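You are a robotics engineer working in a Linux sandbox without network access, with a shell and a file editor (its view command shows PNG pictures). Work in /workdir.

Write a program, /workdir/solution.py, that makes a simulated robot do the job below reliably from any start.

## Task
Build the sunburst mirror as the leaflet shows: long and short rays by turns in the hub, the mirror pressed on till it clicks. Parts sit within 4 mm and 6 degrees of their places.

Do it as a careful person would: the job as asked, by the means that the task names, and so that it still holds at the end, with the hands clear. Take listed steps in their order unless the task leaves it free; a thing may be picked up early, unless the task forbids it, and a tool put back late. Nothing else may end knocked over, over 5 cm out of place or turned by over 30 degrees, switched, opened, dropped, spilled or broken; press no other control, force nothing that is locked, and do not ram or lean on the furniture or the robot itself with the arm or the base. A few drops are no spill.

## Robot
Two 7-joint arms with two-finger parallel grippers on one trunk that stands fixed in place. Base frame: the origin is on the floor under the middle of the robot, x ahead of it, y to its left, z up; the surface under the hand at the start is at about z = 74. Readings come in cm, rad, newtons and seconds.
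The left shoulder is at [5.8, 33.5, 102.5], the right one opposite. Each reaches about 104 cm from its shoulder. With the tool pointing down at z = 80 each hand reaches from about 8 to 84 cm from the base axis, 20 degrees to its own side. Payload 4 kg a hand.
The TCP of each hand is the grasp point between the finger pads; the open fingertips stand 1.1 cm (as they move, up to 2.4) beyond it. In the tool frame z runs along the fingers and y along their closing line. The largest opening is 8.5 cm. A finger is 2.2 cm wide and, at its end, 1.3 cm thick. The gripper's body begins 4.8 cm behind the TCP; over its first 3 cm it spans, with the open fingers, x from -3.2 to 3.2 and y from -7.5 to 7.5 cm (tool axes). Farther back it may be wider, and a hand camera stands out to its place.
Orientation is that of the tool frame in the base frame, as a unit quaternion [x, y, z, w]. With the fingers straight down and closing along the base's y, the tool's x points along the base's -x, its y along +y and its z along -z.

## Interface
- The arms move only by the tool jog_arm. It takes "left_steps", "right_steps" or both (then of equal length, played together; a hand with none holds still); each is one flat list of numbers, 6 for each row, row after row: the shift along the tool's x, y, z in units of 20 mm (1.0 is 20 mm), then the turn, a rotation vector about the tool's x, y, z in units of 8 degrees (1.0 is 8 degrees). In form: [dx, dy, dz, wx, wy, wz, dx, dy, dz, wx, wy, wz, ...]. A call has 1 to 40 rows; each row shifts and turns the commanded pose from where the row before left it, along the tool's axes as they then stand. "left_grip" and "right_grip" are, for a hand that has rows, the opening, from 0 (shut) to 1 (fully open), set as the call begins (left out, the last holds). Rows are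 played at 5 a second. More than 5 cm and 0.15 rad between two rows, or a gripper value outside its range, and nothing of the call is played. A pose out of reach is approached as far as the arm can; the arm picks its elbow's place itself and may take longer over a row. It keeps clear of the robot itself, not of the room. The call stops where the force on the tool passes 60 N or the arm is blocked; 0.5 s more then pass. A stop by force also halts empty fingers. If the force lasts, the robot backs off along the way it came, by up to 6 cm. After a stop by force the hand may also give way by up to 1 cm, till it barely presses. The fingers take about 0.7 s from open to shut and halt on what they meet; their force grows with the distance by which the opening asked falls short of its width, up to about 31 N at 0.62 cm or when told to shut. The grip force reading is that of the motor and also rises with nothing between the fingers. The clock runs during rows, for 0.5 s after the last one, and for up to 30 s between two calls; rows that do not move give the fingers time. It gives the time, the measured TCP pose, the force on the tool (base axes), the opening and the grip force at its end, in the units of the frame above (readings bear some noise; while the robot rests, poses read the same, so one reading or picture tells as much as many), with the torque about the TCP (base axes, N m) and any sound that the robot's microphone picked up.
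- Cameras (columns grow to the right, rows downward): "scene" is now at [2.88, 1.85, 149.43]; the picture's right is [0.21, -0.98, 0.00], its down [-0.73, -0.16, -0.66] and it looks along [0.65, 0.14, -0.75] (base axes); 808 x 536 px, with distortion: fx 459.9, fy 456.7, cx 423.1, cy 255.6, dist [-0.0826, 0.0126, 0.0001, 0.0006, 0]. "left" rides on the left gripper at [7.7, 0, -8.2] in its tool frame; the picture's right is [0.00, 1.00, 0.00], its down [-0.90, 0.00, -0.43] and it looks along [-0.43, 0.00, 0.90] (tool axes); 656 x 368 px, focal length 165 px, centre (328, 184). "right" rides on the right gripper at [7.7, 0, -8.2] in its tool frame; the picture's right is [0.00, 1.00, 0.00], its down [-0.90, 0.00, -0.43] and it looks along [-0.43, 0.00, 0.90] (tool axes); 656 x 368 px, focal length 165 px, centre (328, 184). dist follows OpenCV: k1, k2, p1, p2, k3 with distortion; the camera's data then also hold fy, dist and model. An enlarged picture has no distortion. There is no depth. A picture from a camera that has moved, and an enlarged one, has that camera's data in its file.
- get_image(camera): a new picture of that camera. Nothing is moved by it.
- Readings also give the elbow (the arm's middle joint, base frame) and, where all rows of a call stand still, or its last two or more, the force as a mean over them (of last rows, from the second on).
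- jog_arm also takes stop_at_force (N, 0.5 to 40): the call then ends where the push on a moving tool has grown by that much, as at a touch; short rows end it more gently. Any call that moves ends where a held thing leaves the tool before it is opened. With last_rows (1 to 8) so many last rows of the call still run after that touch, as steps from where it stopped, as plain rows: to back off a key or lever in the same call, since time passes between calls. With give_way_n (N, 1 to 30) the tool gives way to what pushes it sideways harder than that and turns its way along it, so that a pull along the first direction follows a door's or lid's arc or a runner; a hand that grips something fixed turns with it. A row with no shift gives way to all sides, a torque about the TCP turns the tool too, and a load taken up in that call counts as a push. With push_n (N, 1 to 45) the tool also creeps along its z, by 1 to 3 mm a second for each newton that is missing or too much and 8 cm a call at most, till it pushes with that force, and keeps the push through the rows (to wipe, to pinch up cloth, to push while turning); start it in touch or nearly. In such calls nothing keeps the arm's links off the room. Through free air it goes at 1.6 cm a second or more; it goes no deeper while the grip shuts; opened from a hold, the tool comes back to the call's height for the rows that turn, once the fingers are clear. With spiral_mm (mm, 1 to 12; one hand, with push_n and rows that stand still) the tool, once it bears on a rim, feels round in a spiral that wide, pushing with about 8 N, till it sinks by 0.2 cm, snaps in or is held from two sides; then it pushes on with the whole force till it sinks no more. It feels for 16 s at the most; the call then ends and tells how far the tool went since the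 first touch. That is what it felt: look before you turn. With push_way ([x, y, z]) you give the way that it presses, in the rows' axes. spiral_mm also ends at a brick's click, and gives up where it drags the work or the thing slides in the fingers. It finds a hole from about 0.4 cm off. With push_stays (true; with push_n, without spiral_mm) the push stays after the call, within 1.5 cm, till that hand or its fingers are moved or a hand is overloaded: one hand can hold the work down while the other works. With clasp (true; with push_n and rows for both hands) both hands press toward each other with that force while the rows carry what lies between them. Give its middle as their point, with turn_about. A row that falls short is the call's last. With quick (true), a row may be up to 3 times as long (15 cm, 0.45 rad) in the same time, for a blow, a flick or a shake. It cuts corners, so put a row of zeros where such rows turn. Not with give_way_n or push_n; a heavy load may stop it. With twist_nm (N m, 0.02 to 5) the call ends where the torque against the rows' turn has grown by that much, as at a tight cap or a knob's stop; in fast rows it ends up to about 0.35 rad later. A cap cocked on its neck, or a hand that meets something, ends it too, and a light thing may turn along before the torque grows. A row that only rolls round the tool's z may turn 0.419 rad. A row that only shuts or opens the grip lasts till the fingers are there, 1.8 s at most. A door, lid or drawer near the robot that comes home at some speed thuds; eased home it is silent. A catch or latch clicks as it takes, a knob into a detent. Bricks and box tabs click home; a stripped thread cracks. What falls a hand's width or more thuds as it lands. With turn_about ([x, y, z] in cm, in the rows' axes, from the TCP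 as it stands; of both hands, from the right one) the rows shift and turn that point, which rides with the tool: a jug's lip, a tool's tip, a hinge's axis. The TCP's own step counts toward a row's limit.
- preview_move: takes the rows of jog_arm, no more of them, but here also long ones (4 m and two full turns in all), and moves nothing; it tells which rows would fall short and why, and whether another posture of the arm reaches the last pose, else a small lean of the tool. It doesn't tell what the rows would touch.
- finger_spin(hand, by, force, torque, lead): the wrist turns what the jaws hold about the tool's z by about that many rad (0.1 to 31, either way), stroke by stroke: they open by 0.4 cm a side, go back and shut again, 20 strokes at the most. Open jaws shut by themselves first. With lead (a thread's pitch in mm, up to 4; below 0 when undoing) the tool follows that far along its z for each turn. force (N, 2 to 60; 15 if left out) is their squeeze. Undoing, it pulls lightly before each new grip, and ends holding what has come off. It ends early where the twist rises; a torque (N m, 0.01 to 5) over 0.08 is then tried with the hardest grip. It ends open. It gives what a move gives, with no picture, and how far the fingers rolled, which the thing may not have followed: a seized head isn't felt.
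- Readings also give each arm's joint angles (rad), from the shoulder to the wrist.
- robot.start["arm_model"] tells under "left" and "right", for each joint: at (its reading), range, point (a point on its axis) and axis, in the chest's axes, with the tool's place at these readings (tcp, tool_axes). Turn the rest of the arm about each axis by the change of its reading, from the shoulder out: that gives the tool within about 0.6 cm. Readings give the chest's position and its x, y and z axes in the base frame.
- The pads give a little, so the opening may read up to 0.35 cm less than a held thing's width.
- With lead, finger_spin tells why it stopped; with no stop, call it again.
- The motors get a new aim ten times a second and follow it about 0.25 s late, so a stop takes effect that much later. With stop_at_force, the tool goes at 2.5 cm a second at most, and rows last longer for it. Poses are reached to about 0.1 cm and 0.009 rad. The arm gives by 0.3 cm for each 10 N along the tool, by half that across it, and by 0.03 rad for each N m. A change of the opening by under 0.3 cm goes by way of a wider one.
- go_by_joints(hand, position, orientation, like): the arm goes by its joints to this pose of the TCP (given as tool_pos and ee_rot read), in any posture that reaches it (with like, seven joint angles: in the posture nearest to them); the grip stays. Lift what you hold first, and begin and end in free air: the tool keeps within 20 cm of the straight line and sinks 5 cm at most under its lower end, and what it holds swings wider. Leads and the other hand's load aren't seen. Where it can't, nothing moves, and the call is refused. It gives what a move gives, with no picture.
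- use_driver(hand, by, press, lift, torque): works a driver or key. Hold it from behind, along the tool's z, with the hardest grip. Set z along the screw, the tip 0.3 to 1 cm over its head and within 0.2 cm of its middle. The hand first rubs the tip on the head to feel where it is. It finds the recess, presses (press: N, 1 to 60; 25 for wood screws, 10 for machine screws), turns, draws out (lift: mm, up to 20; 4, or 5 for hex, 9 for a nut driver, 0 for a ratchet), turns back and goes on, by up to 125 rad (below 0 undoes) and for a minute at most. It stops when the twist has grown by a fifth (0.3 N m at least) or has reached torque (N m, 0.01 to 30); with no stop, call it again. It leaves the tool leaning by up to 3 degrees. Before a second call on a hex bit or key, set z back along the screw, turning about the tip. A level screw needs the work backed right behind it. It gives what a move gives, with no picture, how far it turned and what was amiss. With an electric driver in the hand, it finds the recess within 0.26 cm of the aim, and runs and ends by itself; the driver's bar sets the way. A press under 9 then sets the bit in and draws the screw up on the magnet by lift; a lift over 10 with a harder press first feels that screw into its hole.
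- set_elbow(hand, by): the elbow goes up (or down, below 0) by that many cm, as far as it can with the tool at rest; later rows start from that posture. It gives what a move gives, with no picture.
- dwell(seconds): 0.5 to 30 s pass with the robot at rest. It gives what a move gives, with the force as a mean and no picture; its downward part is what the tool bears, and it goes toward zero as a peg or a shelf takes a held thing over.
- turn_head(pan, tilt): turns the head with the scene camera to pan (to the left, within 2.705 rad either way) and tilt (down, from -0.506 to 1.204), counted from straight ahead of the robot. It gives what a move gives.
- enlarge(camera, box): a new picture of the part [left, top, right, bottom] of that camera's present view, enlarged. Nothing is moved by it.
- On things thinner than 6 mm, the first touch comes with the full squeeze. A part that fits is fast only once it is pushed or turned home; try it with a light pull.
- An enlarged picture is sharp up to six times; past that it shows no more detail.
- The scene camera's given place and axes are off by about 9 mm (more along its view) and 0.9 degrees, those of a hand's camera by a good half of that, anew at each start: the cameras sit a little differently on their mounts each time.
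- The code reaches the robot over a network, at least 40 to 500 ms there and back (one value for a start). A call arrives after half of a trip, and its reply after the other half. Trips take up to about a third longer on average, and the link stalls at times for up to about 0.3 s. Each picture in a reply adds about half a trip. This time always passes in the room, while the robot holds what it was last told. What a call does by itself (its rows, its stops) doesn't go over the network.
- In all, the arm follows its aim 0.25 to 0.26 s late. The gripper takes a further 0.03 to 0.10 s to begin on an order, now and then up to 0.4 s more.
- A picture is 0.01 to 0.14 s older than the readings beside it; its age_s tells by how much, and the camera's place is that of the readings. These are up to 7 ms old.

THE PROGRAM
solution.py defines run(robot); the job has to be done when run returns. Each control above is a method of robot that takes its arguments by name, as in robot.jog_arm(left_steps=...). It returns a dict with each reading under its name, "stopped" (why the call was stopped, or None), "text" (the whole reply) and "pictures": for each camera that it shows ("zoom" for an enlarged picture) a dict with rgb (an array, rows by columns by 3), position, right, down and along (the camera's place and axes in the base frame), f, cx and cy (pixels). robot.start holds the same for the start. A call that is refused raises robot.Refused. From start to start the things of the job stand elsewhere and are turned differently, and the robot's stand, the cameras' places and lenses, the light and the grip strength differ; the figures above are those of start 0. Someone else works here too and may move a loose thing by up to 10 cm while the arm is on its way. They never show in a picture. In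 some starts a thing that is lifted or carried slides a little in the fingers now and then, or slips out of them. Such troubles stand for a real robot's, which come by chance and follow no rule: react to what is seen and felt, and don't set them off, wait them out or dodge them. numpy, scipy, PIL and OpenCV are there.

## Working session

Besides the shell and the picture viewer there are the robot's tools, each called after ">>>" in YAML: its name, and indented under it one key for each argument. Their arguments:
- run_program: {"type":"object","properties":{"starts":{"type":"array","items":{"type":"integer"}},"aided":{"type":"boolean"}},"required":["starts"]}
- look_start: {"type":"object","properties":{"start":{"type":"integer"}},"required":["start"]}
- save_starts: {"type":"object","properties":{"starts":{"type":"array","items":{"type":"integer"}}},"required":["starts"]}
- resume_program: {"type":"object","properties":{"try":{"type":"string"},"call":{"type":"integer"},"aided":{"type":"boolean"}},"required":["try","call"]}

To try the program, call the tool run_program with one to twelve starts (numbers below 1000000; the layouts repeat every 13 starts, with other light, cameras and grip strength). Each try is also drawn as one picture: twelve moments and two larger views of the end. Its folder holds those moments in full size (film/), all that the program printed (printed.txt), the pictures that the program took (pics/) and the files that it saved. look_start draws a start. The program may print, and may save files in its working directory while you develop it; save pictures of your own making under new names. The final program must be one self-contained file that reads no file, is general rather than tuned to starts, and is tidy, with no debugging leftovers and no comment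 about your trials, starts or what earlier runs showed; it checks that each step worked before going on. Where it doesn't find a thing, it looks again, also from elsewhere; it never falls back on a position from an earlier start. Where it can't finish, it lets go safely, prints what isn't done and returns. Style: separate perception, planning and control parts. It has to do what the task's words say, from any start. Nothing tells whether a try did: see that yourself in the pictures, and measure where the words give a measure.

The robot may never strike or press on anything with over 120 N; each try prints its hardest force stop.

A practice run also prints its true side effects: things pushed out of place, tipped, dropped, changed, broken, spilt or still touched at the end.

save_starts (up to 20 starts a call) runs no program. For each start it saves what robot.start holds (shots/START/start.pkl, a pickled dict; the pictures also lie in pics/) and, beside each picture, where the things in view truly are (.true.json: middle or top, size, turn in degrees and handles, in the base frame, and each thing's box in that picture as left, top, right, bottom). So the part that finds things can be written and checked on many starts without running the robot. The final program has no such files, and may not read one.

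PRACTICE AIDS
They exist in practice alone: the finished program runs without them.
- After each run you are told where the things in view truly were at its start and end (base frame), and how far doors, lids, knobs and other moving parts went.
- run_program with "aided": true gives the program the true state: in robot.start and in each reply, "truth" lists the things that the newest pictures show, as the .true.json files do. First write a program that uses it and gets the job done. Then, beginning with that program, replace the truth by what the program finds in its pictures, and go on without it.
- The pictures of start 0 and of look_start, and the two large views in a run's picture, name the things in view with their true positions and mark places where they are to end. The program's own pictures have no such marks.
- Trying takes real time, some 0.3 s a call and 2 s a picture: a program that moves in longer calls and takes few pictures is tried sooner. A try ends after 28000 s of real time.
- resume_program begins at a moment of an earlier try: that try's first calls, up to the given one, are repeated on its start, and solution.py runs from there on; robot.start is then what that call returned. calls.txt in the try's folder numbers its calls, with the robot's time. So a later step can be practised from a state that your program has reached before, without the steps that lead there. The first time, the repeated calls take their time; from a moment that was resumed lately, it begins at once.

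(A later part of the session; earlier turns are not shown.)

```bash
cd /workdir/runs; ls; ls 004*; cat 004*/printed.txt | cut -c1-1200
```

```text
002_start11
003_start11
004_start3
calls.txt
film
film.png
log.pkl
pics
printed.txt
solution.py
['Refused', 'start']
[{'name': 'sunburst hub', 'centre': [61.6, 6.9, 75.9], 'size': [9.6, 9.6, 2.2], 'yaw': -129.0, 'tilt': 0, 'foot_top_z': [74.8, 77.0]}, {'name': 'long ray', 'centre': [53.3, 28.8, 75.6], 'size': [11.4, 2.6, 2.0], 'yaw': -113.0, 'tilt': 11, 'foot_top_z': [73.9, 77.2]}, {'name': 'short ray', 'centre': [54.0, -10.4, 75.7], 'size': [8.0, 2.2, 2.0], 'yaw': -141.0, 'tilt': 13, 'foot_top_z': [73.9, 77.5]}, {'name': 'long ray', 'centre': [65.7, 36.5, 75.8], 'size': [11.4, 2.6, 2.0], 'yaw': 76.0, 'tilt': 0, 'foot_top_z': [74.8, 76.7]}, {'name': 'short ray', 'centre': [57.2, -19.7, 75.8], 'size': [8.0, 2.2, 2.0], 'yaw': 57.0, 'tilt': 0, 'foot_top_z': [74.8, 76.8]}, {'name': 'long ray', 'centre': [70.3, 21.5, 75.8], 'size': [11.4, 2.6, 2.0], 'yaw': 152.0, 'tilt': 0, 'foot_top_z': [74.8, 76.7]}, {'name': 'short ray', 'centre': [73.9, -11.1, 75.8], 'size': [8.0, 2.2, 2.0], 'yaw': 107.0, 'tilt': 0, 'foot_top_z': [74.8, 76.8]}, {'name': 'long ray', 'centre': [80.0, 29.1, 75.8], 'size': [11.4, 2.6, 2.0], 'yaw': 88.0, 'tilt': 0, 'foot_top_z': [74.8, 76.7]}, {'name': 'short ray', 'centre': [79.9, -7.5, 75.8], 'size': [8.0, 2.2, 2.0], 'yaw': 75.0, 'tilt': 0, 'foot_top_z': [74.8, 76.8]}, {'name': 'roun
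asked [ 40. -45. 100.] got [39.95, -44.94, 100.19] roterr [-0.002 -0.006 -0.   ] None [] [-1.304, 0.576, -1.477, 1.792, 0.59, 1.33, 2.831] 2.0
time_s: 2.0
left_tool_pos: [33.12, 54.81, 105.75]
left_ee_rot: [0.001, 1.0, 0.0, 0.0]
left_force: [-0.5, -0.5, 0.3]
left_torque: [0.05, 0.04, -0.01]
left_gripper_width: 8.51
left_grip_force: 0.0
left_joint angles: [-0.506, 0.099, 0.195, 1.717, -0.021, 1.326, -2.435]
left_elbow: [9.26, 35.5, 144.32]
right_tool_pos: [39.95, -44.94, 100.19]
right_ee_rot: [0.0, 1.0, 0.001, 0.003]
right_force: [0.6, 0.7, 0.0]
right_torque: [-0.01, 0.02, -0.01]
right_gripper_width: 8.51
right_grip_force: 0.1
right_joint angles: [-1.304, 0.576, -1.477, 1.792, 0.59, 1.33, 2.831]
right_elbow: [10.83, -54.98, 138.27]
right joints allow a turn about the tool's z of: [6.283, -0.873]
chest position: [0.0, 0.0, 102.48]
chest axes: [[1.0, 0.0, 0.0], [0.0, 1.0, 0.0], [0.0, 0.0, 1.0]]
head pan, tilt: [-0.154, 0.831]
dict_keys(['stopped', 'text', 'time_s', 'left_tool_pos', 'left_ee_rot', 'left_force', 'left_torque', 'left_gripper_width', 'left_grip_force', 'left_joint angles', 'left_elbow', 'right_tool_pos', 'right_ee_rot', 'right_force', 'right_torque', 'right_gripper_width', 'right_grip_force', 'right_joint angles', 'right_elbow', "right joints allow a turn about the tool's z of", 'chest position', 'chest axes', 'head pan, tilt', 'truth', 'pictures'])
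asked [65.6  6.9 92. ] got [65.32, 7.23, 91.97] roterr [-0.004  0.002 -0.002] None [] [0.792, 1.283, 1.737, 0.826, -1.461, 1.887, -3.07] 7.7
taken dict_keys(['stopped', 'text', 'taken', 'truth', 'pictures'])
4.09 times; it has an f, cx and cy of its own dict_keys(['stopped', 'text', '4.09 times; it has an f, cx and cy of its own', 'truth', 'pictures'])
[280, 91, 371, 181] 673.6 (368, 656, 3)
asked [67.6  6.9 82. ] got [67.65, 6.85, 82.13] roterr [ 0.008 -0.006  0.004] None [] [0.78, 1.419, 1.672, 0.85, -1.529, 1.742, -3.056] 10.9
[252, 49, 408, 205] 388.6 (368, 656, 3)
asked [65.84264069  2.65735931 82.        ] got [65.96, 2.76, 81.98] roterr [-0.0037  0.0015  0.0005] None [] [0.836, 1.421, 1.667, 0.819, -1.522, 1.742, -2.361] 14.6
[247, 48, 405, 205] 386.2 (368, 656, 3)
asked [61.6  0.9 82. ] got [61.54, 0.82, 81.97] roterr [-0.     -0.0028 -0.    ] None [] [0.972, 1.419, 1.679, 1.016, -1.501, 1.742, -1.515] 18.1
[249, 46, 407, 205] 381.3 (368, 656, 3)
asked [57.35735931  2.65735931 82.        ] got [57.36, 2.72, 81.94] roterr [-0.0003 -0.0045 -0.0005] None [] [1.079, 1.391, 1.655, 1.251, -1.428, 1.707, -0.599] 21.6
[249, 49, 406, 206] 386.2 (368, 656, 3)
asked [61.6  2.9 90. ] got [61.63, 2.89, 90.12] roterr [ 0.0028  0.0113 -0.0014] None [] [0.932, 1.265, 1.635, 0.942, -1.346, 1.803, -1.525] 25.2
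[279, 87, 377, 185] 618.6 (368, 656, 3)
asked [61.6  6.9 85. ] got [61.54, 6.85, 84.94] roterr [ 0.0012 -0.006  -0.0054] None [] [1.037, 1.309, 1.637, 1.492, -1.569, 1.574, -1.895] 28.8
[268, 99, 390, 221] 496.9 (368, 656, 3)
asked [61.6  6.9 82. ] got [61.64, 6.94, 82.08] roterr [ 0.0004 -0.0032  0.002 ] None [] [1.255, 1.45, 1.707, 1.682, -1.625, 1.297, -2.679] 32.4
[254, 94, 401, 241] 412.4 (368, 656, 3)
asked [65.84264069 11.14264069 82.        ] got [63.22, 8.43, 81.99] roterr [ 0.1072 -0.2695  0.5001] None [] [1.119, 1.419, 1.688, 1.464, -1.491, 1.421, -3.06] 35.3
[243, 82, 396, 235] 396.2 (368, 656, 3)
asked [61.6 12.9 82. ] got [63.21, 8.4, 81.99] roterr [ 0.216  -0.2221  1.2795] None [] [1.121, 1.419, 1.688, 1.468, -1.492, 1.419, -3.058] 37.9
[243, 82, 396, 235] 396.2 (368, 656, 3)
asked [67.25685425 12.55685425 88.        ] got [63.24, 8.27, 82.01] roterr [ 0.0364 -0.5189  0.5138] None [] [1.114, 1.428, 1.7, 1.454, -1.496, 1.44, -3.065] 40.4
[244, 83, 396, 235] 398.9 (368, 656, 3)
asked [65.6  6.9 92. ] got [65.45, 7.02, 91.65] roterr [ 0.004 -0.014 -0.   ] None [] [0.799, 1.325, 1.836, 0.852, -1.559, 1.918, -3.056] 44.0
[282, 88, 374, 180] 659.0 (368, 656, 3)
left hand would fall short: row 1, 2 (row 1: joint 7 at its end (1 is at the shoulder); short by 19.8 cm and 0.0 rad; no clear posture reaches the last pose from here)
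```

```bash
cd /workdir; mkdir -p dev; cat > dev/mont.py <<'E'
import sys
from PIL import Image
def mont(fs,out,cols=2,scale=1):
    ims=[Image.open(f).convert('RGB') if isinstance(f,str) else Image.fromarray(f) for f in fs]
    if scale!=1: ims=[i.resize((int(i.width*scale),int(i.height*scale)),Image.LANCZOS) for i in ims]
    w=max(i.width for i in ims);h=max(i.height for i in ims)
    W=Image.new('RGB',(w*cols,h*((len(ims)+cols-1)//cols)))
    for k,i in enumerate(ims): W.paste(i,((k%cols)*w,(k//cols)*h))
    W.save(out)
if __name__=='__main__':
    mont(sys.argv[4:],sys.argv[1],int(sys.argv[2]),float(sys.argv[3]))
E
cd runs/004_start3; ls pics | tr '\n' ' '; python3 ../../dev/mont.py /tmp/m0.png 2 1 pics/003_left.png pics/004_zoom.png pics/006_left.png pics/007_zoom.png pics/012_left.png pics/013_zoom.png pics/024_left.png pics/025_zoom.png
```

```text
000_left.json 000_left.png 000_right.json 000_right.png 000_scene.json 000_scene.png 004_left.json 004_left.png 005_zoom.json 005_zoom.png 007_left.json 007_left.png 008_zoom.json 008_zoom.png 011_left.json 011_left.png 012_zoom.json 012_zoom.png 014_left.json 014_left.png 015_zoom.json 015_zoom.png 018_left.json 018_left.png 019_zoom.json 019_zoom.png 021_left.json 021_left.png 022_zoom.json 022_zoom.png 025_left.json 025_left.png 026_zoom.json 026_zoom.png 028_left.json 028_left.png 029_zoom.json 029_zoom.png 032_left.json 032_left.png 033_zoom.json 033_zoom.png 035_left.json 035_left.png 036_zoom.json 036_zoom.png 038_left.json 038_left.png 040_zoom.json 040_zoom.png 042_left.json 042_left.png 043_zoom.json 043_zoom.png Traceback (most recent call last):
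  File "/workdir/runs/004_start3/../../dev/mont.py", line 11, in <module>
    mont(sys.argv[4:],sys.argv[1],int(sys.argv[2]),float(sys.argv[3]))
    ~~~~^^^^^^^^^^^^^^^^^^^^^^^^^^^^^^^^^^^^^^^^^^^^^^^^^^^^^^^^^^^^^^
  File "/workdir/runs/004_start3/../../dev/mont.py", line 4, in mont
    ims=[Image.open(f).convert('RGB') if isinstance(f,str) else Image.fromarray(f) for f in fs]
         ~~~~~~~~~~^^^
    fp = builtins.open(filename, "rb")
FileNotFoundError: [Errno 2] No such file or directory: 'pics/003_left.png'
```

View /tmp/m0.png

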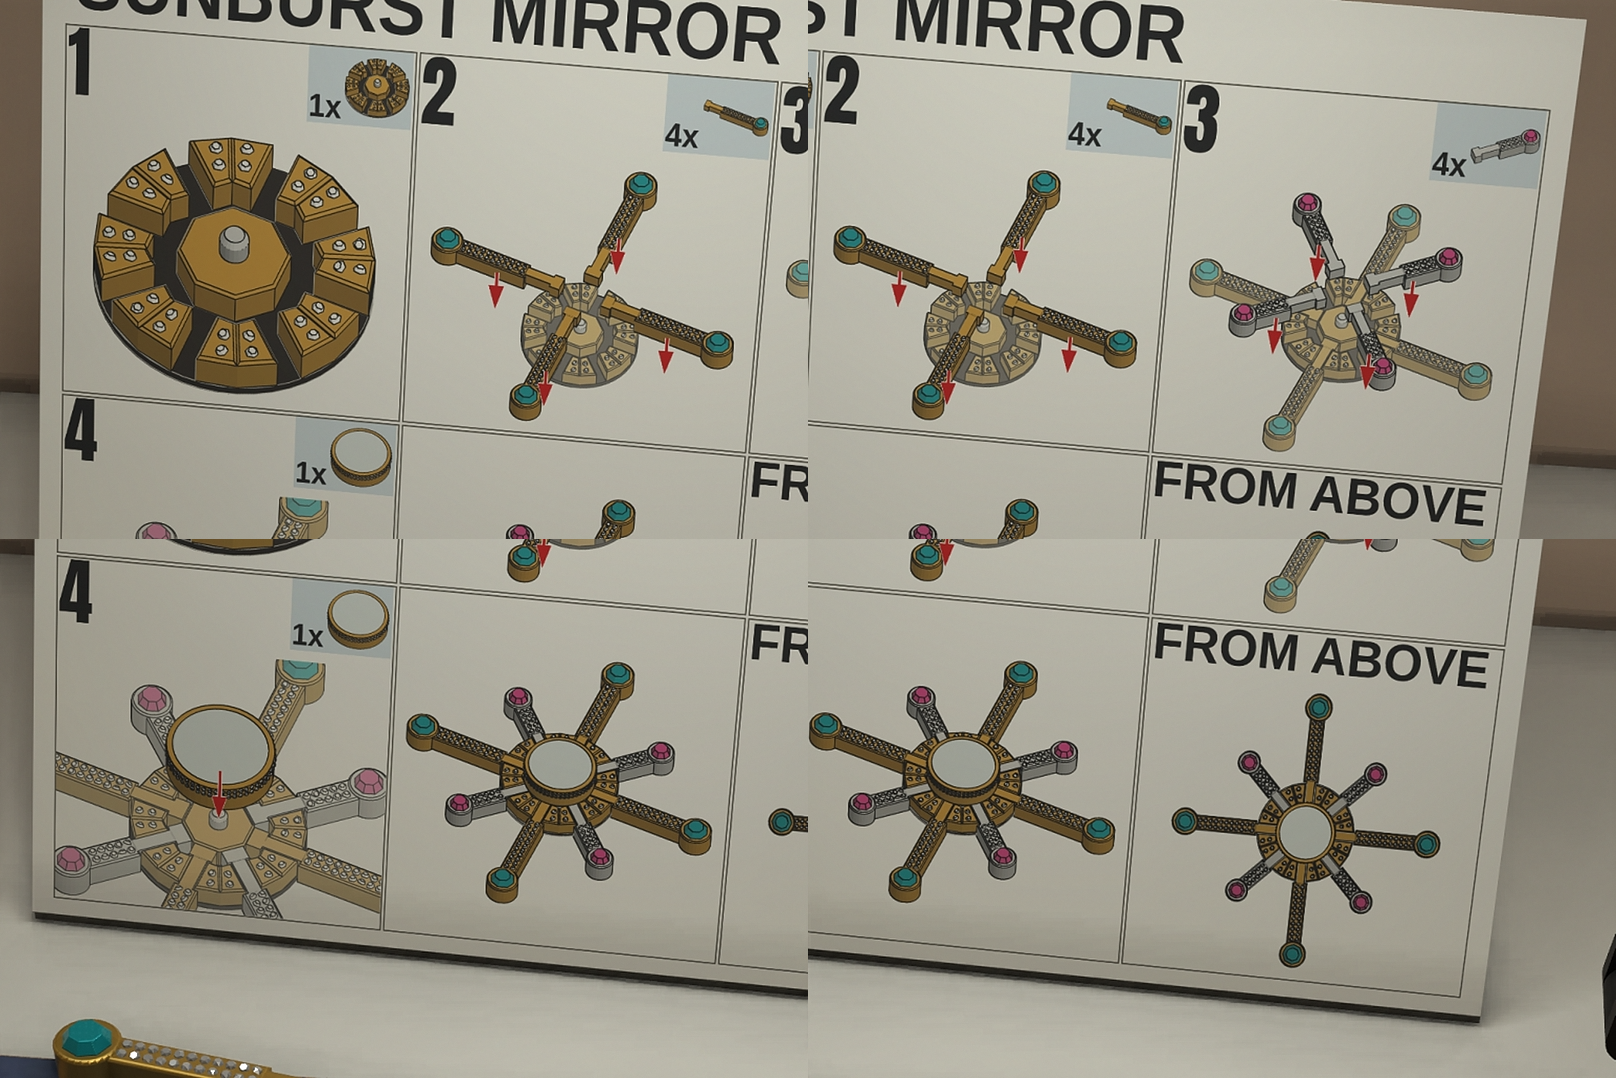

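View /workdir/runs/004_start3/film.png

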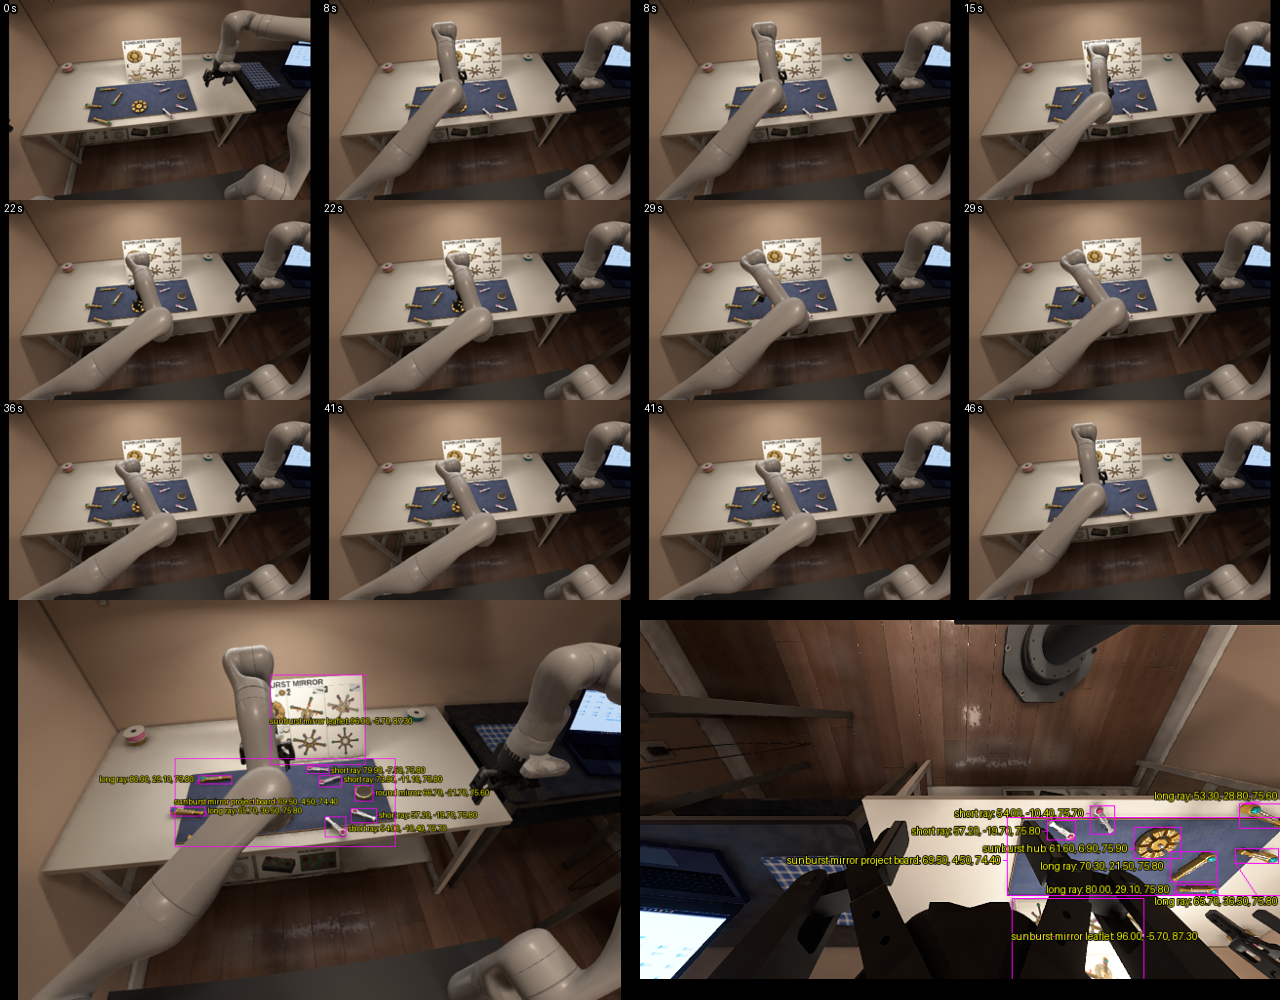

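```bash
cd /workdir/runs/004_start3; python3 ../../dev/mont.py /tmp/m0.png 2 1 pics/004_left.png pics/005_zoom.png pics/007_left.png pics/008_zoom.png pics/014_left.png pics/015_zoom.png pics/028_left.png pics/029_zoom.png; cat pics/007_left.json pics/008_zoom.json; cat calls.txt | head -12
```

```text
{"position": [59.85, 6.83, 90.29], "right": [0.005, 1.0, -0.0071], "down": [0.9, -0.0014, 0.4359], "along": [0.4358, -0.0086, -0.9], "f": 164.7, "cx": 328.0, "cy": 184.0, "age_s": 0.02}{"position": [59.85, 6.84, 90.3], "right": [0.005, 1.0, -0.0071], "down": [0.9, -0.0014, 0.4359], "along": [0.4359, -0.0086, -0.9], "f": 388.6, "cx": 323.3, "cy": 318.5, "age_s": 0.027}1 2.0 s jog_arm
2 7.7 s jog_arm
3 8.2 s get_image
4 8.8 s enlarge
5 10.9 s jog_arm
6 11.4 s get_image
7 12.1 s enlarge
8 14.6 s jog_arm
9 15.0 s get_image
10 15.7 s enlarge
11 18.1 s jog_arm
12 18.6 s get_image
```

View /tmp/m0.png

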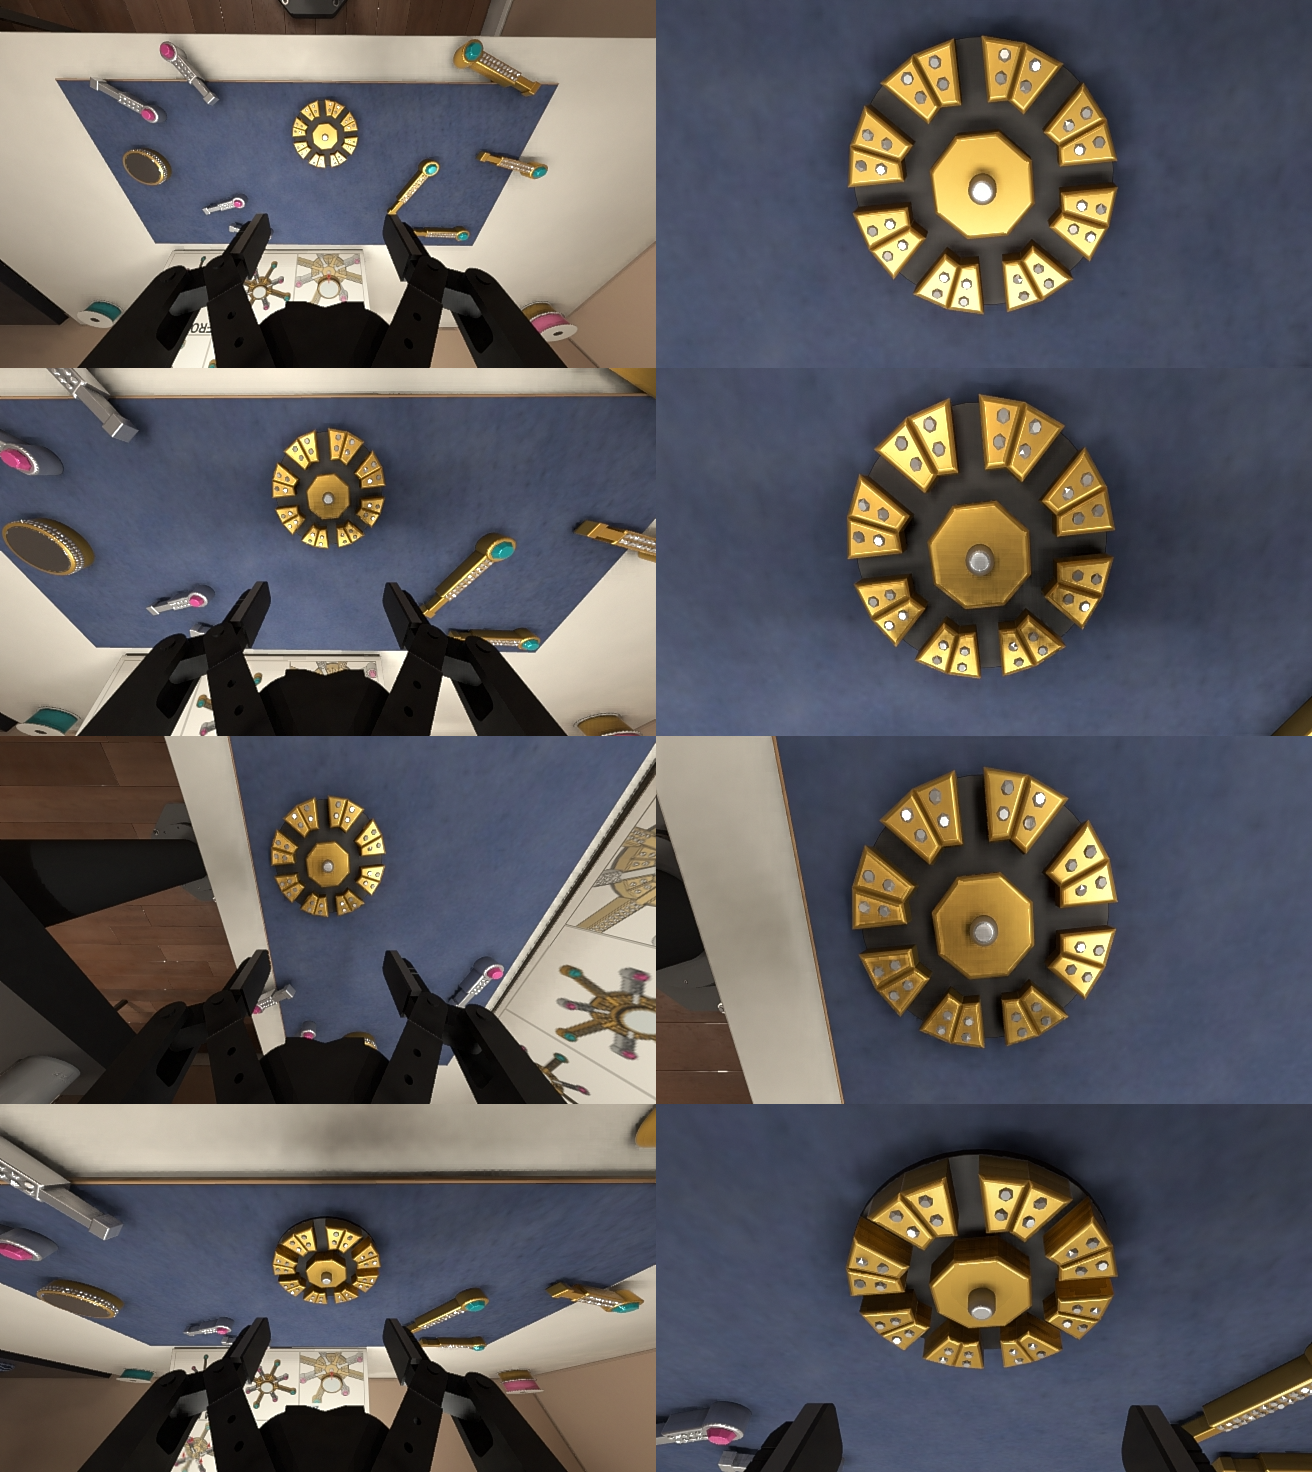

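```bash
cd /workdir/runs/004_start3; cat > /tmp/a.py <<'E'
import pickle, numpy as np, json, glob
from scipy.spatial.transform import Rotation as R
np.set_printoptions(precision=4,suppress=True,linewidth=200)
log=pickle.load(open('log.pkl','rb'))
st=pickle.load(open('/workdir/shots/3/start.pkl','rb'))
M=st['arm_model']['left']
def fk(q):
    T=np.eye(4)
    for i in range(7):
        A=np.eye(4);Rm=R.from_rotvec(np.array(M['axis'][i])/np.linalg.norm(M['axis'][i])*(q[i]-M['at'][i])).as_matrix()
        A[:3,:3]=Rm;A[:3,3]=np.array(M['point'][i])-Rm@M['point'][i];T=T@A
    E=np.eye(4);E[:3,:3]=np.array(M['tool_axes']).T;E[:3,3]=M['tcp']
    return T@E
for r,f,g in zip(log,sorted(glob.glob('pics/*left.json'))[1:],sorted(glob.glob('pics/*zoom.json'))):
    p=json.load(open(f));p2=json.load(open(g));Rm=R.from_quat(r['left_ee_rot']).as_matrix()
    T=fk(r['left_joint angles'])
    print(Rm.T@(p['position']-np.array(r['left_tool_pos'])),Rm.T@p['right'],Rm.T@p['along'],np.array(p2['position'])-p['position'],T[:3,3]+r['chest position']-r['left_tool_pos'],R.from_matrix(Rm.T@T[:3,:3]).as_rotvec(), r['left_force'], r['chest position'], r['chest axes'][0])
print(M)
E
python3 /tmp/a.py
```

```text
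[ 7.7066 -0.0417 -8.2149] [0.0007 1.     0.0025] [-0.4305 -0.002   0.9025] [0.   0.   0.02] [0.0078 0.0658 0.0017] [ 0.0011  0.0002 -0.0024] [-0.2, 0.1, -0.2] [0.0, 0.0, 102.48] [1.0, 0.0, 0.0]
[ 7.7506 -0.1166 -8.2061] [-0.001   1.     -0.0009] [-0.4304  0.0003  0.9026] [0.   0.01 0.01] [-0.0177 -0.0047 -0.0041] [-0.0018  0.0009  0.0008] [-0.2, 0.6, -0.3] [0.0, 0.0, 102.48] [1.0, 0.0, 0.0]
[ 7.6139 -0.0512 -8.2086] [0.0023 1.     0.0004] [-0.4312  0.0006  0.9022] [-0.01  0.   -0.01] [ 0.0266  0.001  -0.0503] [ 0.0002  0.0005 -0.    ] [-0.6, -0.1, 0.4] [0.0, 0.0, 102.48] [1.0, 0.0, 0.0]
[ 7.6468  0.02   -8.2217] [0.0002 1.     0.001 ] [-0.4322 -0.0007  0.9018] [ 0.   -0.01  0.01] [0.034  0.0711 0.0165] [-0.0003 -0.0008 -0.0021] [0.0, -0.2, 0.1] [0.0, 0.0, 102.48] [1.0, 0.0, 0.0]
[ 7.614  0.063 -8.294] [ 0.0045  1.     -0.0002] [-0.4287  0.0021  0.9034] [ 0.    0.   -0.01] [ 0.019  -0.0662  0.0917] [-0.0015  0.0021 -0.0022] [-0.6, 0.5, 0.0] [0.0, 0.0, 102.48] [1.0, 0.0, 0.0]
[ 7.6032 -0.0226 -8.1945] [-0.0024  1.     -0.    ] [-0.432  -0.0009  0.9019] [ 0.    0.   -0.01] [-0.0008 -0.0302 -0.0228] [ 0.0012 -0.0017  0.0003] [0.2, -0.3, 0.2] [0.0, 0.0, 102.48] [1.0, 0.0, 0.0]
[ 7.6286  0.0032 -8.2212] [-0.0034  1.      0.0007] [-0.4285 -0.0021  0.9036] [0. 0. 0.] [-0.0057 -0.0487 -0.0073] [0.0015 0.0006 0.0029] [-0.6, -1.3, 0.6] [0.0, -0.01, 102.48] [1.0, 0.0, 0.0]
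[ 7.6553 -0.0485 -8.2073] [-0.0041  1.      0.0004] [-0.4296 -0.0021  0.9029] [0.01 0.   0.01] [-0.0189 -0.0336 -0.0307] [0.0001 0.0021 0.0022] [-0.3, 0.0, 0.0] [0.0, 0.0, 102.48] [1.0, 0.0, 0.0]
[ 7.7249 -0.074  -8.2227] [0.0005 1.     0.0017] [-0.4315 -0.0014  0.9021] [0. 0. 0.] [ 0.0395 -0.0785  0.0343] [ 0.0007 -0.0005 -0.0004] [-0.6, 0.0, 0.5] [0.0, 0.0, 102.48] [1.0, 0.0, 0.0]
[ 7.6914 -0.0502 -8.2337] [0.0001 1.     0.0014] [-0.4298 -0.0013  0.903 ] [0. 0. 0.] [ 0.0089 -0.0388  0.0322] [ 0.0012 -0.0001 -0.0006] [0.0, 0.9, 0.1] [0.0, 0.0, 102.48] [1.0, 0.0, 0.0]
[ 7.7097 -0.0205 -8.1745] [-0.0005  1.      0.0011] [-0.4306 -0.0012  0.9026] [0.   0.   0.01] [-0.0094  0.0657 -0.0449] [-0.0008 -0.0007  0.0004] [1.0, 0.1, -0.2] [0.0, 0.0, 102.48] [1.0, 0.0, 0.0]
[ 7.7063 -0.0525 -8.1785] [0.0011 1.     0.0023] [-0.4297 -0.0016  0.903 ] [0.   0.   0.01] [ 0.0085  0.0355 -0.0308] [-0.0004  0.0015 -0.0016] [-0.1, -0.2, -1.6] [0.0, 0.0, 102.48] [1.0, 0.0, 0.0]
{'at': [-0.5058, 0.09809, 0.19618, 1.71897, -0.01972, 1.32628, -2.43508], 'range': [[-3.05433, 3.05433], [-2.19911, 2.19911], [-3.05433, 3.05433], [0.03491, 2.53073], [-3.05433, 3.05433], [-2.04204, 2.04204], [-3.05433, 3.05433]], 'point': [[6.0, 33.0, -12.84], [5.74, 33.47, 0.0], [7.23, 35.03, 20.94], [9.45, 35.54, 41.86], [25.25, 48.17, 36.81], [33.08, 54.82, 34.24], [33.1, 54.81, 17.5]], 'axis': [[0.0, 0.0, -1.0], [-0.4845, 0.8748, 0.0], [0.0857, 0.0474, 0.9952], [-0.6449, 0.764, 0.0191], [0.7385, 0.6294, -0.2419], [-0.6487, 0.7611, -0.0001], [0.0002, 0.0001, -1.0]], 'slides': [False, False, False, False, False, False, False], 'tcp': [33.1, 54.81, 3.29], 'tool_axes': [[-1.0, 0.0006, -0.0002], [0.0006, 1.0, 0.0001], [0.0002, 0.0001, -1.0]]}
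```

```bash
cd /workdir; cat > dev/probe_lib.py <<'E'
import numpy as np, pickle, time
from scipy.spatial.transform import Rotation as R
np.set_printoptions(precision=3,suppress=True,linewidth=200)
def wrap(a): return (a+np.pi)%(2*np.pi)-np.pi
def ori(yaw,pitch=0):
    c,s=np.cos(yaw),np.sin(yaw)
    return np.array([[c,s,0],[s,-c,0],[0,0,-1.]])@R.from_rotvec([0,pitch,0]).as_matrix()
SH={'left':np.array([5.8,33.5,102.5]),'right':np.array([5.8,-33.5,102.5])}
class B:
    def __init__(s,robot):
        s.robot=robot; s.r=robot.start; s.shots=[]; s.truth=robot.start.get('truth')
    def pose(s,h): return np.array(s.r[h+'_tool_pos']), R.from_quat(s.r[h+'_ee_rot']).as_matrix()
    def rep(s,h,tag):
        r=s.r; print(tag,h,r[h+'_tool_pos'],'q',r[h+'_joint angles'],'el',r[h+'_elbow'],'F',r[h+'_force'],'w',r[h+'_gripper_width'],r[h+'_grip_force'],r['stopped'],r['time_s'],[l for l in r['text'].split('\n') if not l.startswith(('left','right','chest','head','time'))])
    def like(s,h,p,Rt):
        W=p-30.95*Rt[:,2]-SH[h]; d=min(np.linalg.norm(W),73); az=np.arctan2(W[1],W[0])
        el=np.arccos((d*d-42.1**2-31.4**2)/(2*42.1*31.4)); q2=np.arccos(W[2]/np.linalg.norm(W))-np.arcsin(31.4*np.sin(el)/d)
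        psi=wrap(np.arctan2(Rt[1,0],Rt[0,0])-az); sg=-1 if h=='left' else 1
        return [sg*az,q2,0,el,0,np.pi-q2-el,float(np.clip(sg*psi,-3,3))]
    def go(s,h,p,Rt):
        p=np.array(p,float)
        s.r=s.robot.go_by_joints(hand=h,position=[float(x) for x in p],orientation=[float(x) for x in R.from_matrix(Rt).as_quat()],like=[float(x) for x in s.like(h,p,Rt)])
        s.rep(h,'go')
    def move(s,h,p,yaw,pitch=0,step=3,**kw):
        p=np.array(p,float); p0,R0=s.pose(h)
        y0=np.arctan2(R0[1,1],R0[0,1])+np.pi/2
        sg=-1 if h=='left' else 1
        Rt=ori(yaw,pitch)
        az=lambda p,Rm:(lambda W:np.arctan2(W[1],W[0]))(p-30.95*Rm[:,2]-SH[h])
        q7=s.r[h+'_joint angles'][6]
        psi0=sg*q7+wrap(y0-az(p0,R0)-sg*q7); psi1=wrap(yaw-az(p,Rt))
        dy=psi1-psi0+az(p,Rt)-az(p0,R0)
        if abs(wrap(dy))<0.2: dy=wrap(dy)
        t0=R.from_matrix(ori(y0).T@R0).as_rotvec(); t1=np.array([0,pitch,0])
        n=int(max(1,np.ceil(np.linalg.norm(p-p0)/step),np.ceil((abs(dy)+np.linalg.norm(t1-t0))/0.14)))
        rows=[];Rc=R0
        for i in range(1,n+1):
            Rn=ori(y0+dy*i/n)@R.from_rotvec(t0+(t1-t0)*i/n).as_matrix()
            rows.append(list(Rc.T@(p-p0)/n/2)+list(R.from_matrix(Rc.T@Rn).as_rotvec()/np.radians(8))); Rc=Rn
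        for i in range(0,n,40):
            s.r=s.robot.jog_arm(**{h+'_steps':[float(x) for x in np.ravel(rows[i:i+40])]},**kw)
        s.rep(h,f'move err {s.pose(h)[0]-p} {R.from_matrix(Rt.T@s.pose(h)[1]).as_rotvec()}')
    def rel(s,h,d,n=1,hold=0,**kw):
        p0,R0=s.pose(h)
        s.r=s.robot.jog_arm(**{h+'_steps':[float(x) for x in (list(R0.T@np.array(d)/2/n)+[0,0,0])*n+[0]*6*hold]},**kw)
        s.rep(h,f'rel {d} {kw}')
    def grip(s,h,w):
        s.r=s.robot.jog_arm(**{h+'_steps':[0.]*6,h+'_grip':w/8.5}); s.rep(h,f'grip {w}')
    def cam(s,h):
        p,Rm=s.pose(h)
        return dict(position=p+Rm@[7.68,0,-8.2],right=Rm@[0,1,0],down=Rm@[-.9026,0,-.4305],along=Rm@[-.4305,0,.9026],f=164.7,cx=328,cy=184)
    def shot(s,h,pt=None,rad=6.5,tag=''):
        if pt is None:
            z=s.robot.get_image(camera=h); pic=z['pictures'][h]
        else:
            pic=s.cam(h)
            q=np.array(pt)-pic['position']; zz=q@pic['along']; u=pic['cx']+pic['f']*(q@pic['right'])/zz; v=pic['cy']+pic['f']*(q@pic['down'])/zz
            w=pic['f']*rad/zz
            z=s.robot.enlarge(camera=h,box=[int(max(0,u-w)),int(max(0,v-w)),int(min(656,u+w)),int(min(368,v+w))]); pic=z['pictures']['zoom']
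        s.truth=z.get('truth')
        s.shots.append(dict(pic=pic,tag=tag,hand=h,truth=s.truth,r={a:b for a,b in s.r.items() if a!='pictures'}))
        return pic
    def save(s): pickle.dump(s.shots,open('shots.pkl','wb'))
def find(T,name,near=None):
    c=[t for t in T if t['name']==name]
    if near is not None: c.sort(key=lambda t:np.linalg.norm(np.array(t['centre'][:2])-near[:2]))
    return c[0]
def u2(a): return np.array([np.cos(a),np.sin(a),0])
E
cat dev/probe_lib.py - > solution.py <<'E'
def run(robot):
    b=B(robot); T=b.truth
    b.go('right',[30,-52,102],ori(np.radians(-130)))
    hub=np.array(find(T,'sunburst hub')['centre'])
    b.go('left',hub+[0,-4,14],ori(np.radians(90)))
    def views(c,specs,rad,tag,y0=0):
        for yaw,pitch,d,z in specs:
            y=np.radians(yaw+y0); p=c-u2(y)*d; p[2]=z
            b.move('left',p,y,np.radians(pitch)); b.shot('left',c,rad,tag)
    views(hub,[(90,0,6,81),(0,0,6,81),(-90,0,6,81),(-170,0,6,81),(-90,-25,0,82),(0,20,10,80),(0,0,6,90),(135,0,6,81)],6.5,'hub')
    for k in range(4):
        b.rel('left',[0.03,0,0]); print(b.shot('left',hub,6.5,'hub')['position'])
    t=find(T,'long ray',np.array([70.3,21.5]));c=np.array(t['centre'])
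    views(c,[(0,0,6,81),(90,0,7,80),(-90,0,7,80),(90,-25,0,81),(180,0,6,81),(180,0,0,80)],6.5,'long',t['yaw'])
    b.rel('left',[0,0,8],3)
    t=find(T,'short ray',np.array([54,-10.4]));c=np.array(t['centre'])
    b.move('left',c+[0,0,12],np.radians(t['yaw']))
    views(c,[(0,0,6,81),(90,0,7,80),(-90,0,7,81),(90,-25,0,81),(180,0,6,81),(180,0,0,80)],5,'short',t['yaw'])
    b.save()
E
```

```text
(no output)
```

>>> run_program:
  starts: [3]
  aided: true

```text
start 3: the program ran to its end; ended at 119 s after 52 calls; force stops 0; side effects: none; picture: runs/005_start3/film.png
truly, at the start (base frame, cm): sunburst hub middle [61.6, 6.9, 75.9], turned -129.0 degrees; long ray middle [53.3, 28.8, 75.6], turned -113.0 degrees; short ray middle [54.0, -10.4, 75.7], turned -141.0 degrees; long ray middle [65.7, 36.5, 75.8], turned 76.0 degrees; short ray middle [57.2, -19.7, 75.8], turned 57.0 degrees; long ray middle [70.3, 21.5, 75.8], turned 152.0 degrees; short ray middle [73.9, -11.1, 75.8], turned 107.0 degrees; long ray middle [80.0, 29.1, 75.8], turned 88.0 degrees; short ray middle [79.9, -7.5, 75.8], turned 75.0 degrees; round mirror middle [66.7, -21.7, 75.6], turned 120.0 degrees
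truly, at the end (base frame, cm): sunburst hub middle [66.9, 11.9, 75.9], turned -127.0 degrees; long ray middle [53.3, 28.8, 75.6], turned -113.0 degrees; short ray middle [54.0, -10.4, 75.7], turned -141.0 degrees; long ray middle [65.7, 36.5, 75.8], turned 76.0 degrees; short ray middle [57.2, -19.7, 75.8], turned 57.0 degrees; short ray middle [73.9, -11.1, 75.8], turned 107.0 degrees; long ray middle [80.0, 29.1, 75.8], turned 88.0 degrees; short ray middle [79.9, -7.5, 75.8], turned 75.0 degrees; round mirror middle [66.7, -21.7, 75.6], turned 120.0 degrees; sunburst mirror project board middle [69.5, 4.5, 74.4], turned -90.0 degrees; sunburst mirror leaflet middle [96.0, -5.7, 87.3], turned -89.0 degrees
.166, -0.522, 0.773, 0.497, 1.286, 1.777] el [44.47, 36.93, 119.36] F [0.2, 1.2, -0.2] w 8.51 0.0 None 67.3 []
move err [0.036 0.101 0.01 ] [ 0.001 -0.002 -0.005] left [67.05, 15.42, 80.01] q [0.332, 1.004, 0.124, 1.035, -0.119, 1.112, -1.299] el [39.81, 21.99, 125.05] F [-1.1, 0.5, 0.3] w 8.51 0.1 None 73.6 []
move err [-0.09 -0.07 -0.03] [-0.003 -0.003  0.005] left [70.21, 21.43, 80.97] q [0.29, 1.019, -0.201, 1.093, 0.695, 1.108, 1.328] el [40.49, 23.39, 124.45] F [0.6, -0.8, 0.6] w 8.51 0.1 None 80.7 []
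move err [ 0.068  0.003 -0.1  ] [-0.004  0.001 -0.008] left [65.07, 24.32, 80.9] q [0.082, 0.911, -0.12, 1.222, 0.106, 1.016, 0.269] el [39.38, 30.94, 128.46] F [0.6, 0.0, 0.2] w 8.51 0.0 None 85.4 []
move err [ 0.16 -0.06  0.17] [ 0.006 -0.001  0.004] left [70.46, 21.44, 80.17] q [0.136, 1.058, -0.11, 0.916, 0.108, 1.173, 0.26] el [42.46, 28.38, 123.01] F [0.0, -0.3, 0.0] w 8.51 0.0 None 87.7 []
rel [0, 0, 8] {} left [70.34, 21.47, 88.06] q [0.136, 0.974, -0.113, 0.833, 0.101, 1.335, 0.269] el [40.67, 28.8, 126.07] F [0.2, 0.7, 0.5] w 8.51 0.1 None 90.0 []
move err [-0.09  0.19  0.11] [ 0.001 -0.002 -0.   ] left [53.91, -10.21, 87.81] q [0.552, 1.002, -0.508, 0.874, 0.435, 1.351, 1.517] el [36.34, 14.82, 125.36] F [-0.6, 0.1, 0.8] w 8.51 0.1 None 93.9 []
move err [ 0.087 -0.196  0.04 ] [-0.002 -0.001  0.006] left [58.75, -6.82, 81.04] q [0.476, 1.112, -0.49, 0.857, 0.459, 1.258, 1.606] el [39.79, 16.41, 121.41] F [-0.1, 0.1, 0.0] w 8.51 0.0 None 95.7 []
move err [-0.135  0.08   0.02 ] [-0.006  0.007 -0.003] left [49.46, -4.88, 80.02] q [0.625, 0.881, -0.162, 1.332, 0.148, 0.935, 0.07] el [32.64, 14.29, 129.36] F [0.3, 0.0, 0.0] w 8.51 0.1 None 99.8 []
move err [ 0.055  0.06  -0.15 ] [-0.002  0.005 -0.006] left [58.46, -15.78, 80.85] q [0.824, 1.295, 0.485, 0.368, -0.464, 1.524, -2.911] el [34.07, 3.71, 113.6] F [-0.5, 0.4, -0.7] w 8.51 0.1 None 106.1 []
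move err [ 1.09 -1.55 -0.06] [-0.345  0.131 -0.885] left [55.09, -11.95, 80.94] q [0.651, 1.438, 0.093, 0.051, -0.297, 1.873, -0.745] el [39.43, 8.17, 108.1] F [0.9, -0.3, 0.0] w 8.51 0.1 None 112.1 []
move err [-0.007  0.086 -0.03 ] [-0.002 -0.001  0.002] left [49.33, -14.09, 80.97] q [0.942, 1.007, 0.284, 1.012, -0.262, 1.152, -1.36] el [27.49, 4.21, 124.92] F [0.3, -0.3, -0.8] w 8.51 0.0 None 115.7 []
move err [-0.03  0.05  0.14] [-0.001 -0.003  0.004] left [53.97, -10.35, 80.14] q [0.843, 1.035, 0.276, 0.977, -0.26, 1.159, -1.271] el [30.67, 6.33, 123.72] F [0.2, 0.2, -0.2] w 8.51 0.1 None 117.9 []
```

```bash
cd /workdir/runs; cat 005*/printed.txt | cut -c1-260
```

```text
go right [29.98, -52.05, 101.95] q [-0.691, 0.035, -0.023, 1.915, 0.005, 1.192, -1.597] el [6.83, -34.38, 144.67] F [0.7, 0.5, 0.1] w 8.51 0.1 None 13.1 []
go left [61.61, 2.86, 89.93] q [0.49, 0.897, -0.009, 0.929, 0.005, 1.318, -2.066] el [35.5, 17.97, 128.94] F [-0.2, 0.1, 0.1] w 8.51 0.1 None 17.0 []
move err [-0.06 -0.01  0.09] [ 0.  0. -0.] left [61.54, 0.89, 81.09] q [0.524, 1.005, 0.003, 0.991, -0.003, 1.145, -2.091] el [37.12, 15.65, 124.96] F [-0.7, -0.2, 0.1] w 8.51 0.0 None 18.8 []
move err [ 0.06  0.04 -0.08] [0.    0.006 0.   ] left [55.66, 6.94, 80.92] q [0.291, 0.862, -0.353, 1.389, 0.332, 0.944, -0.724] el [36.82, 24.44, 129.83] F [0.2, 0.0, -0.5] w 8.51 0.1 None 22.9 []
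move err [-0.08 -0.01 -0.01] [-0.001 -0.004 -0.003] left [61.52, 12.89, 80.99] q [0.014, 1.016, -0.723, 1.234, 0.672, 1.133, 0.791] el [41.42, 33.27, 124.91] F [0.1, -0.4, -0.7] w 8.51 0.0 None 26.9 []
move err [ 0.121  0.048 -0.08 ] [0.001 0.006 0.004] left [67.63, 7.99, 80.92] q [0.108, 1.234, -0.948, 0.813, 0.885, 1.4, 2.224] el [45.38, 29.42, 116.71] F [-2.2, -0.2, 0.3] w 8.51 0.0 None 30.8 []
move err [-0.12  0.04 -0.07] [-0.003  0.002 -0.007] left [61.48, 6.94, 81.93] q [0.454, 1.192, -0.531, 0.747, 0.799, 1.62, 0.71] el [41.2, 16.6, 117.92] F [0.5, -0.1, 0.4] w 8.51 0.0 None 35.3 []
move err [0.12 0.   0.07] [-0.001  0.005  0.004] left [51.72, 6.9, 80.07] q [0.616, 0.677, -0.033, 1.881, 0.679, 0.372, -1.244] el [27.69, 18.3, 135.19] F [0.8, -0.5, 0.0] w 8.51 0.1 None 40.5 []
move err [-0.09  0.05  0.05] [-0.002 -0.004  0.004] left [55.51, 6.95, 90.05] q [0.264, 0.756, -0.414, 1.283, 0.3, 1.166, -0.693] el [33.8, 26.06, 133.15] F [0.6, 0.3, 0.4] w 8.51 0.0 None 43.1 []
move err [ 0.097  0.003 -0.05 ] [-0.002  0.001  0.   ] left [65.94, 2.66, 80.95] q [0.524, 1.093, 0.169, 0.803, -0.157, 1.257, -2.752] el [38.67, 14.92, 121.43] F [-0.1, 0.2, -0.3] w 8.51 0.1 None 48.2 []
rel [0.03, 0, 0] {} left [65.9, 2.7, 80.94] q [0.524, 1.093, 0.169, 0.805, -0.157, 1.255, -2.754] el [38.82, 14.92, 121.71] F [-0.7, 0.6, 0.2] w 8.51 0.1 None 50.1 []
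[60.49  8.04 89.14]
rel [0.03, 0, 0] {} left [66.04, 2.66, 80.93] q [0.524, 1.096, 0.169, 0.798, -0.157, 1.26, -2.754] el [38.46, 14.47, 121.9] F [0.2, -0.4, -0.4] w 8.51 0.1 None 52.0 []
[60.58  8.03 89.14]
rel [0.03, 0, 0] {} left [66.03, 2.66, 80.93] q [0.524, 1.094, 0.169, 0.798, -0.157, 1.258, -2.754] el [38.8, 14.81, 121.66] F [-0.5, -0.2, 0.8] w 8.51 0.0 None 53.9 []
[60.59  8.03 89.15]
rel [0.03, 0, 0] {} left [66.03, 2.66, 80.93] q [0.524, 1.096, 0.169, 0.798, -0.157, 1.258, -2.754] el [38.91, 14.57, 121.9] F [-1.6, -0.3, 0.0] w 8.51 0.0 None 55.8 []
[60.58  8.03 89.15]
move err [0.112 0.047 0.12 ] [ 0.     0.002 -0.004] left [75.71, 18.73, 81.12] q [0.243, 1.251, 0.229, 0.438, -0.216, 1.464, -2.803] el [45.0, 23.85, 115.66] F [0.5, -0.5, -0.3] w 8.51 0.1 None 58.9 []
move err [-0.086 -0.071  0.06 ] [ 0.008 -0.002  0.005] left [73.5, 27.61, 80.06] q [-0.082, 1.166, -0.522, 0.773, 0.497, 1.286, 1.777] el [44.47, 36.93, 119.36] F [0.2, 1.2, -0.2] w 8.51 0.0 None 67.3 []
move err [0.036 0.101 0.01 ] [ 0.001 -0.002 -0.005] left [67.05, 15.42, 80.01] q [0.332, 1.004, 0.124, 1.035, -0.119, 1.112, -1.299] el [39.81, 21.99, 125.05] F [-1.1, 0.5, 0.3] w 8.51 0.1 None 73.6 []
move err [-0.09 -0.07 -0.03] [-0.003 -0.003  0.005] left [70.21, 21.43, 80.97] q [0.29, 1.019, -0.201, 1.093, 0.695, 1.108, 1.328] el [40.49, 23.39, 124.45] F [0.6, -0.8, 0.6] w 8.51 0.1 None 80.7 []
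move err [ 0.068  0.003 -0.1  ] [-0.004  0.001 -0.008] left [65.07, 24.32, 80.9] q [0.082, 0.911, -0.12, 1.222, 0.106, 1.016, 0.269] el [39.38, 30.94, 128.46] F [0.6, 0.0, 0.2] w 8.51 0.0 None 85.4 []
move err [ 0.16 -0.06  0.17] [ 0.006 -0.001  0.004] left [70.46, 21.44, 80.17] q [0.136, 1.058, -0.11, 0.916, 0.108, 1.173, 0.26] el [42.46, 28.38, 123.01] F [0.0, -0.3, 0.0] w 8.51 0.0 None 87.7 []
rel [0, 0, 8] {} left [70.34, 21.47, 88.06] q [0.136, 0.974, -0.113, 0.833, 0.101, 1.335, 0.269] el [40.67, 28.8, 126.07] F [0.2, 0.7, 0.5] w 8.51 0.1 None 90.0 []
move err [-0.09  0.19  0.11] [ 0.001 -0.002 -0.   ] left [53.91, -10.21, 87.81] q [0.552, 1.002, -0.508, 0.874, 0.435, 1.351, 1.517] el [36.34, 14.82, 125.36] F [-0.6, 0.1, 0.8] w 8.51 0.1 None 93.9 []
move err [ 0.087 -0.196  0.04 ] [-0.002 -0.001  0.006] left [58.75, -6.82, 81.04] q [0.476, 1.112, -0.49, 0.857, 0.459, 1.258, 1.606] el [39.79, 16.41, 121.41] F [-0.1, 0.1, 0.0] w 8.51 0.0 None 95.7 []
move err [-0.135  0.08   0.02 ] [-0.006  0.007 -0.003] left [49.46, -4.88, 80.02] q [0.625, 0.881, -0.162, 1.332, 0.148, 0.935, 0.07] el [32.64, 14.29, 129.36] F [0.3, 0.0, 0.0] w 8.51 0.1 None 99.8 []
move err [ 0.055  0.06  -0.15 ] [-0.002  0.005 -0.006] left [58.46, -15.78, 80.85] q [0.824, 1.295, 0.485, 0.368, -0.464, 1.524, -2.911] el [34.07, 3.71, 113.6] F [-0.5, 0.4, -0.7] w 8.51 0.1 None 106.1 []
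move err [ 1.09 -1.55 -0.06] [-0.345  0.131 -0.885] left [55.09, -11.95, 80.94] q [0.651, 1.438, 0.093, 0.051, -0.297, 1.873, -0.745] el [39.43, 8.17, 108.1] F [0.9, -0.3, 0.0] w 8.51 0.1 None 112.1 []
move err [-0.007  0.086 -0.03 ] [-0.002 -0.001  0.002] left [49.33, -14.09, 80.97] q [0.942, 1.007, 0.284, 1.012, -0.262, 1.152, -1.36] el [27.49, 4.21, 124.92] F [0.3, -0.3, -0.8] w 8.51 0.0 None 115.7 []
move err [-0.03  0.05  0.14] [-0.001 -0.003  0.004] left [53.97, -10.35, 80.14] q [0.843, 1.035, 0.276, 0.977, -0.26, 1.159, -1.271] el [30.67, 6.33, 123.72] F [0.2, 0.2, -0.2] w 8.51 0.1 None 117.9 []
```

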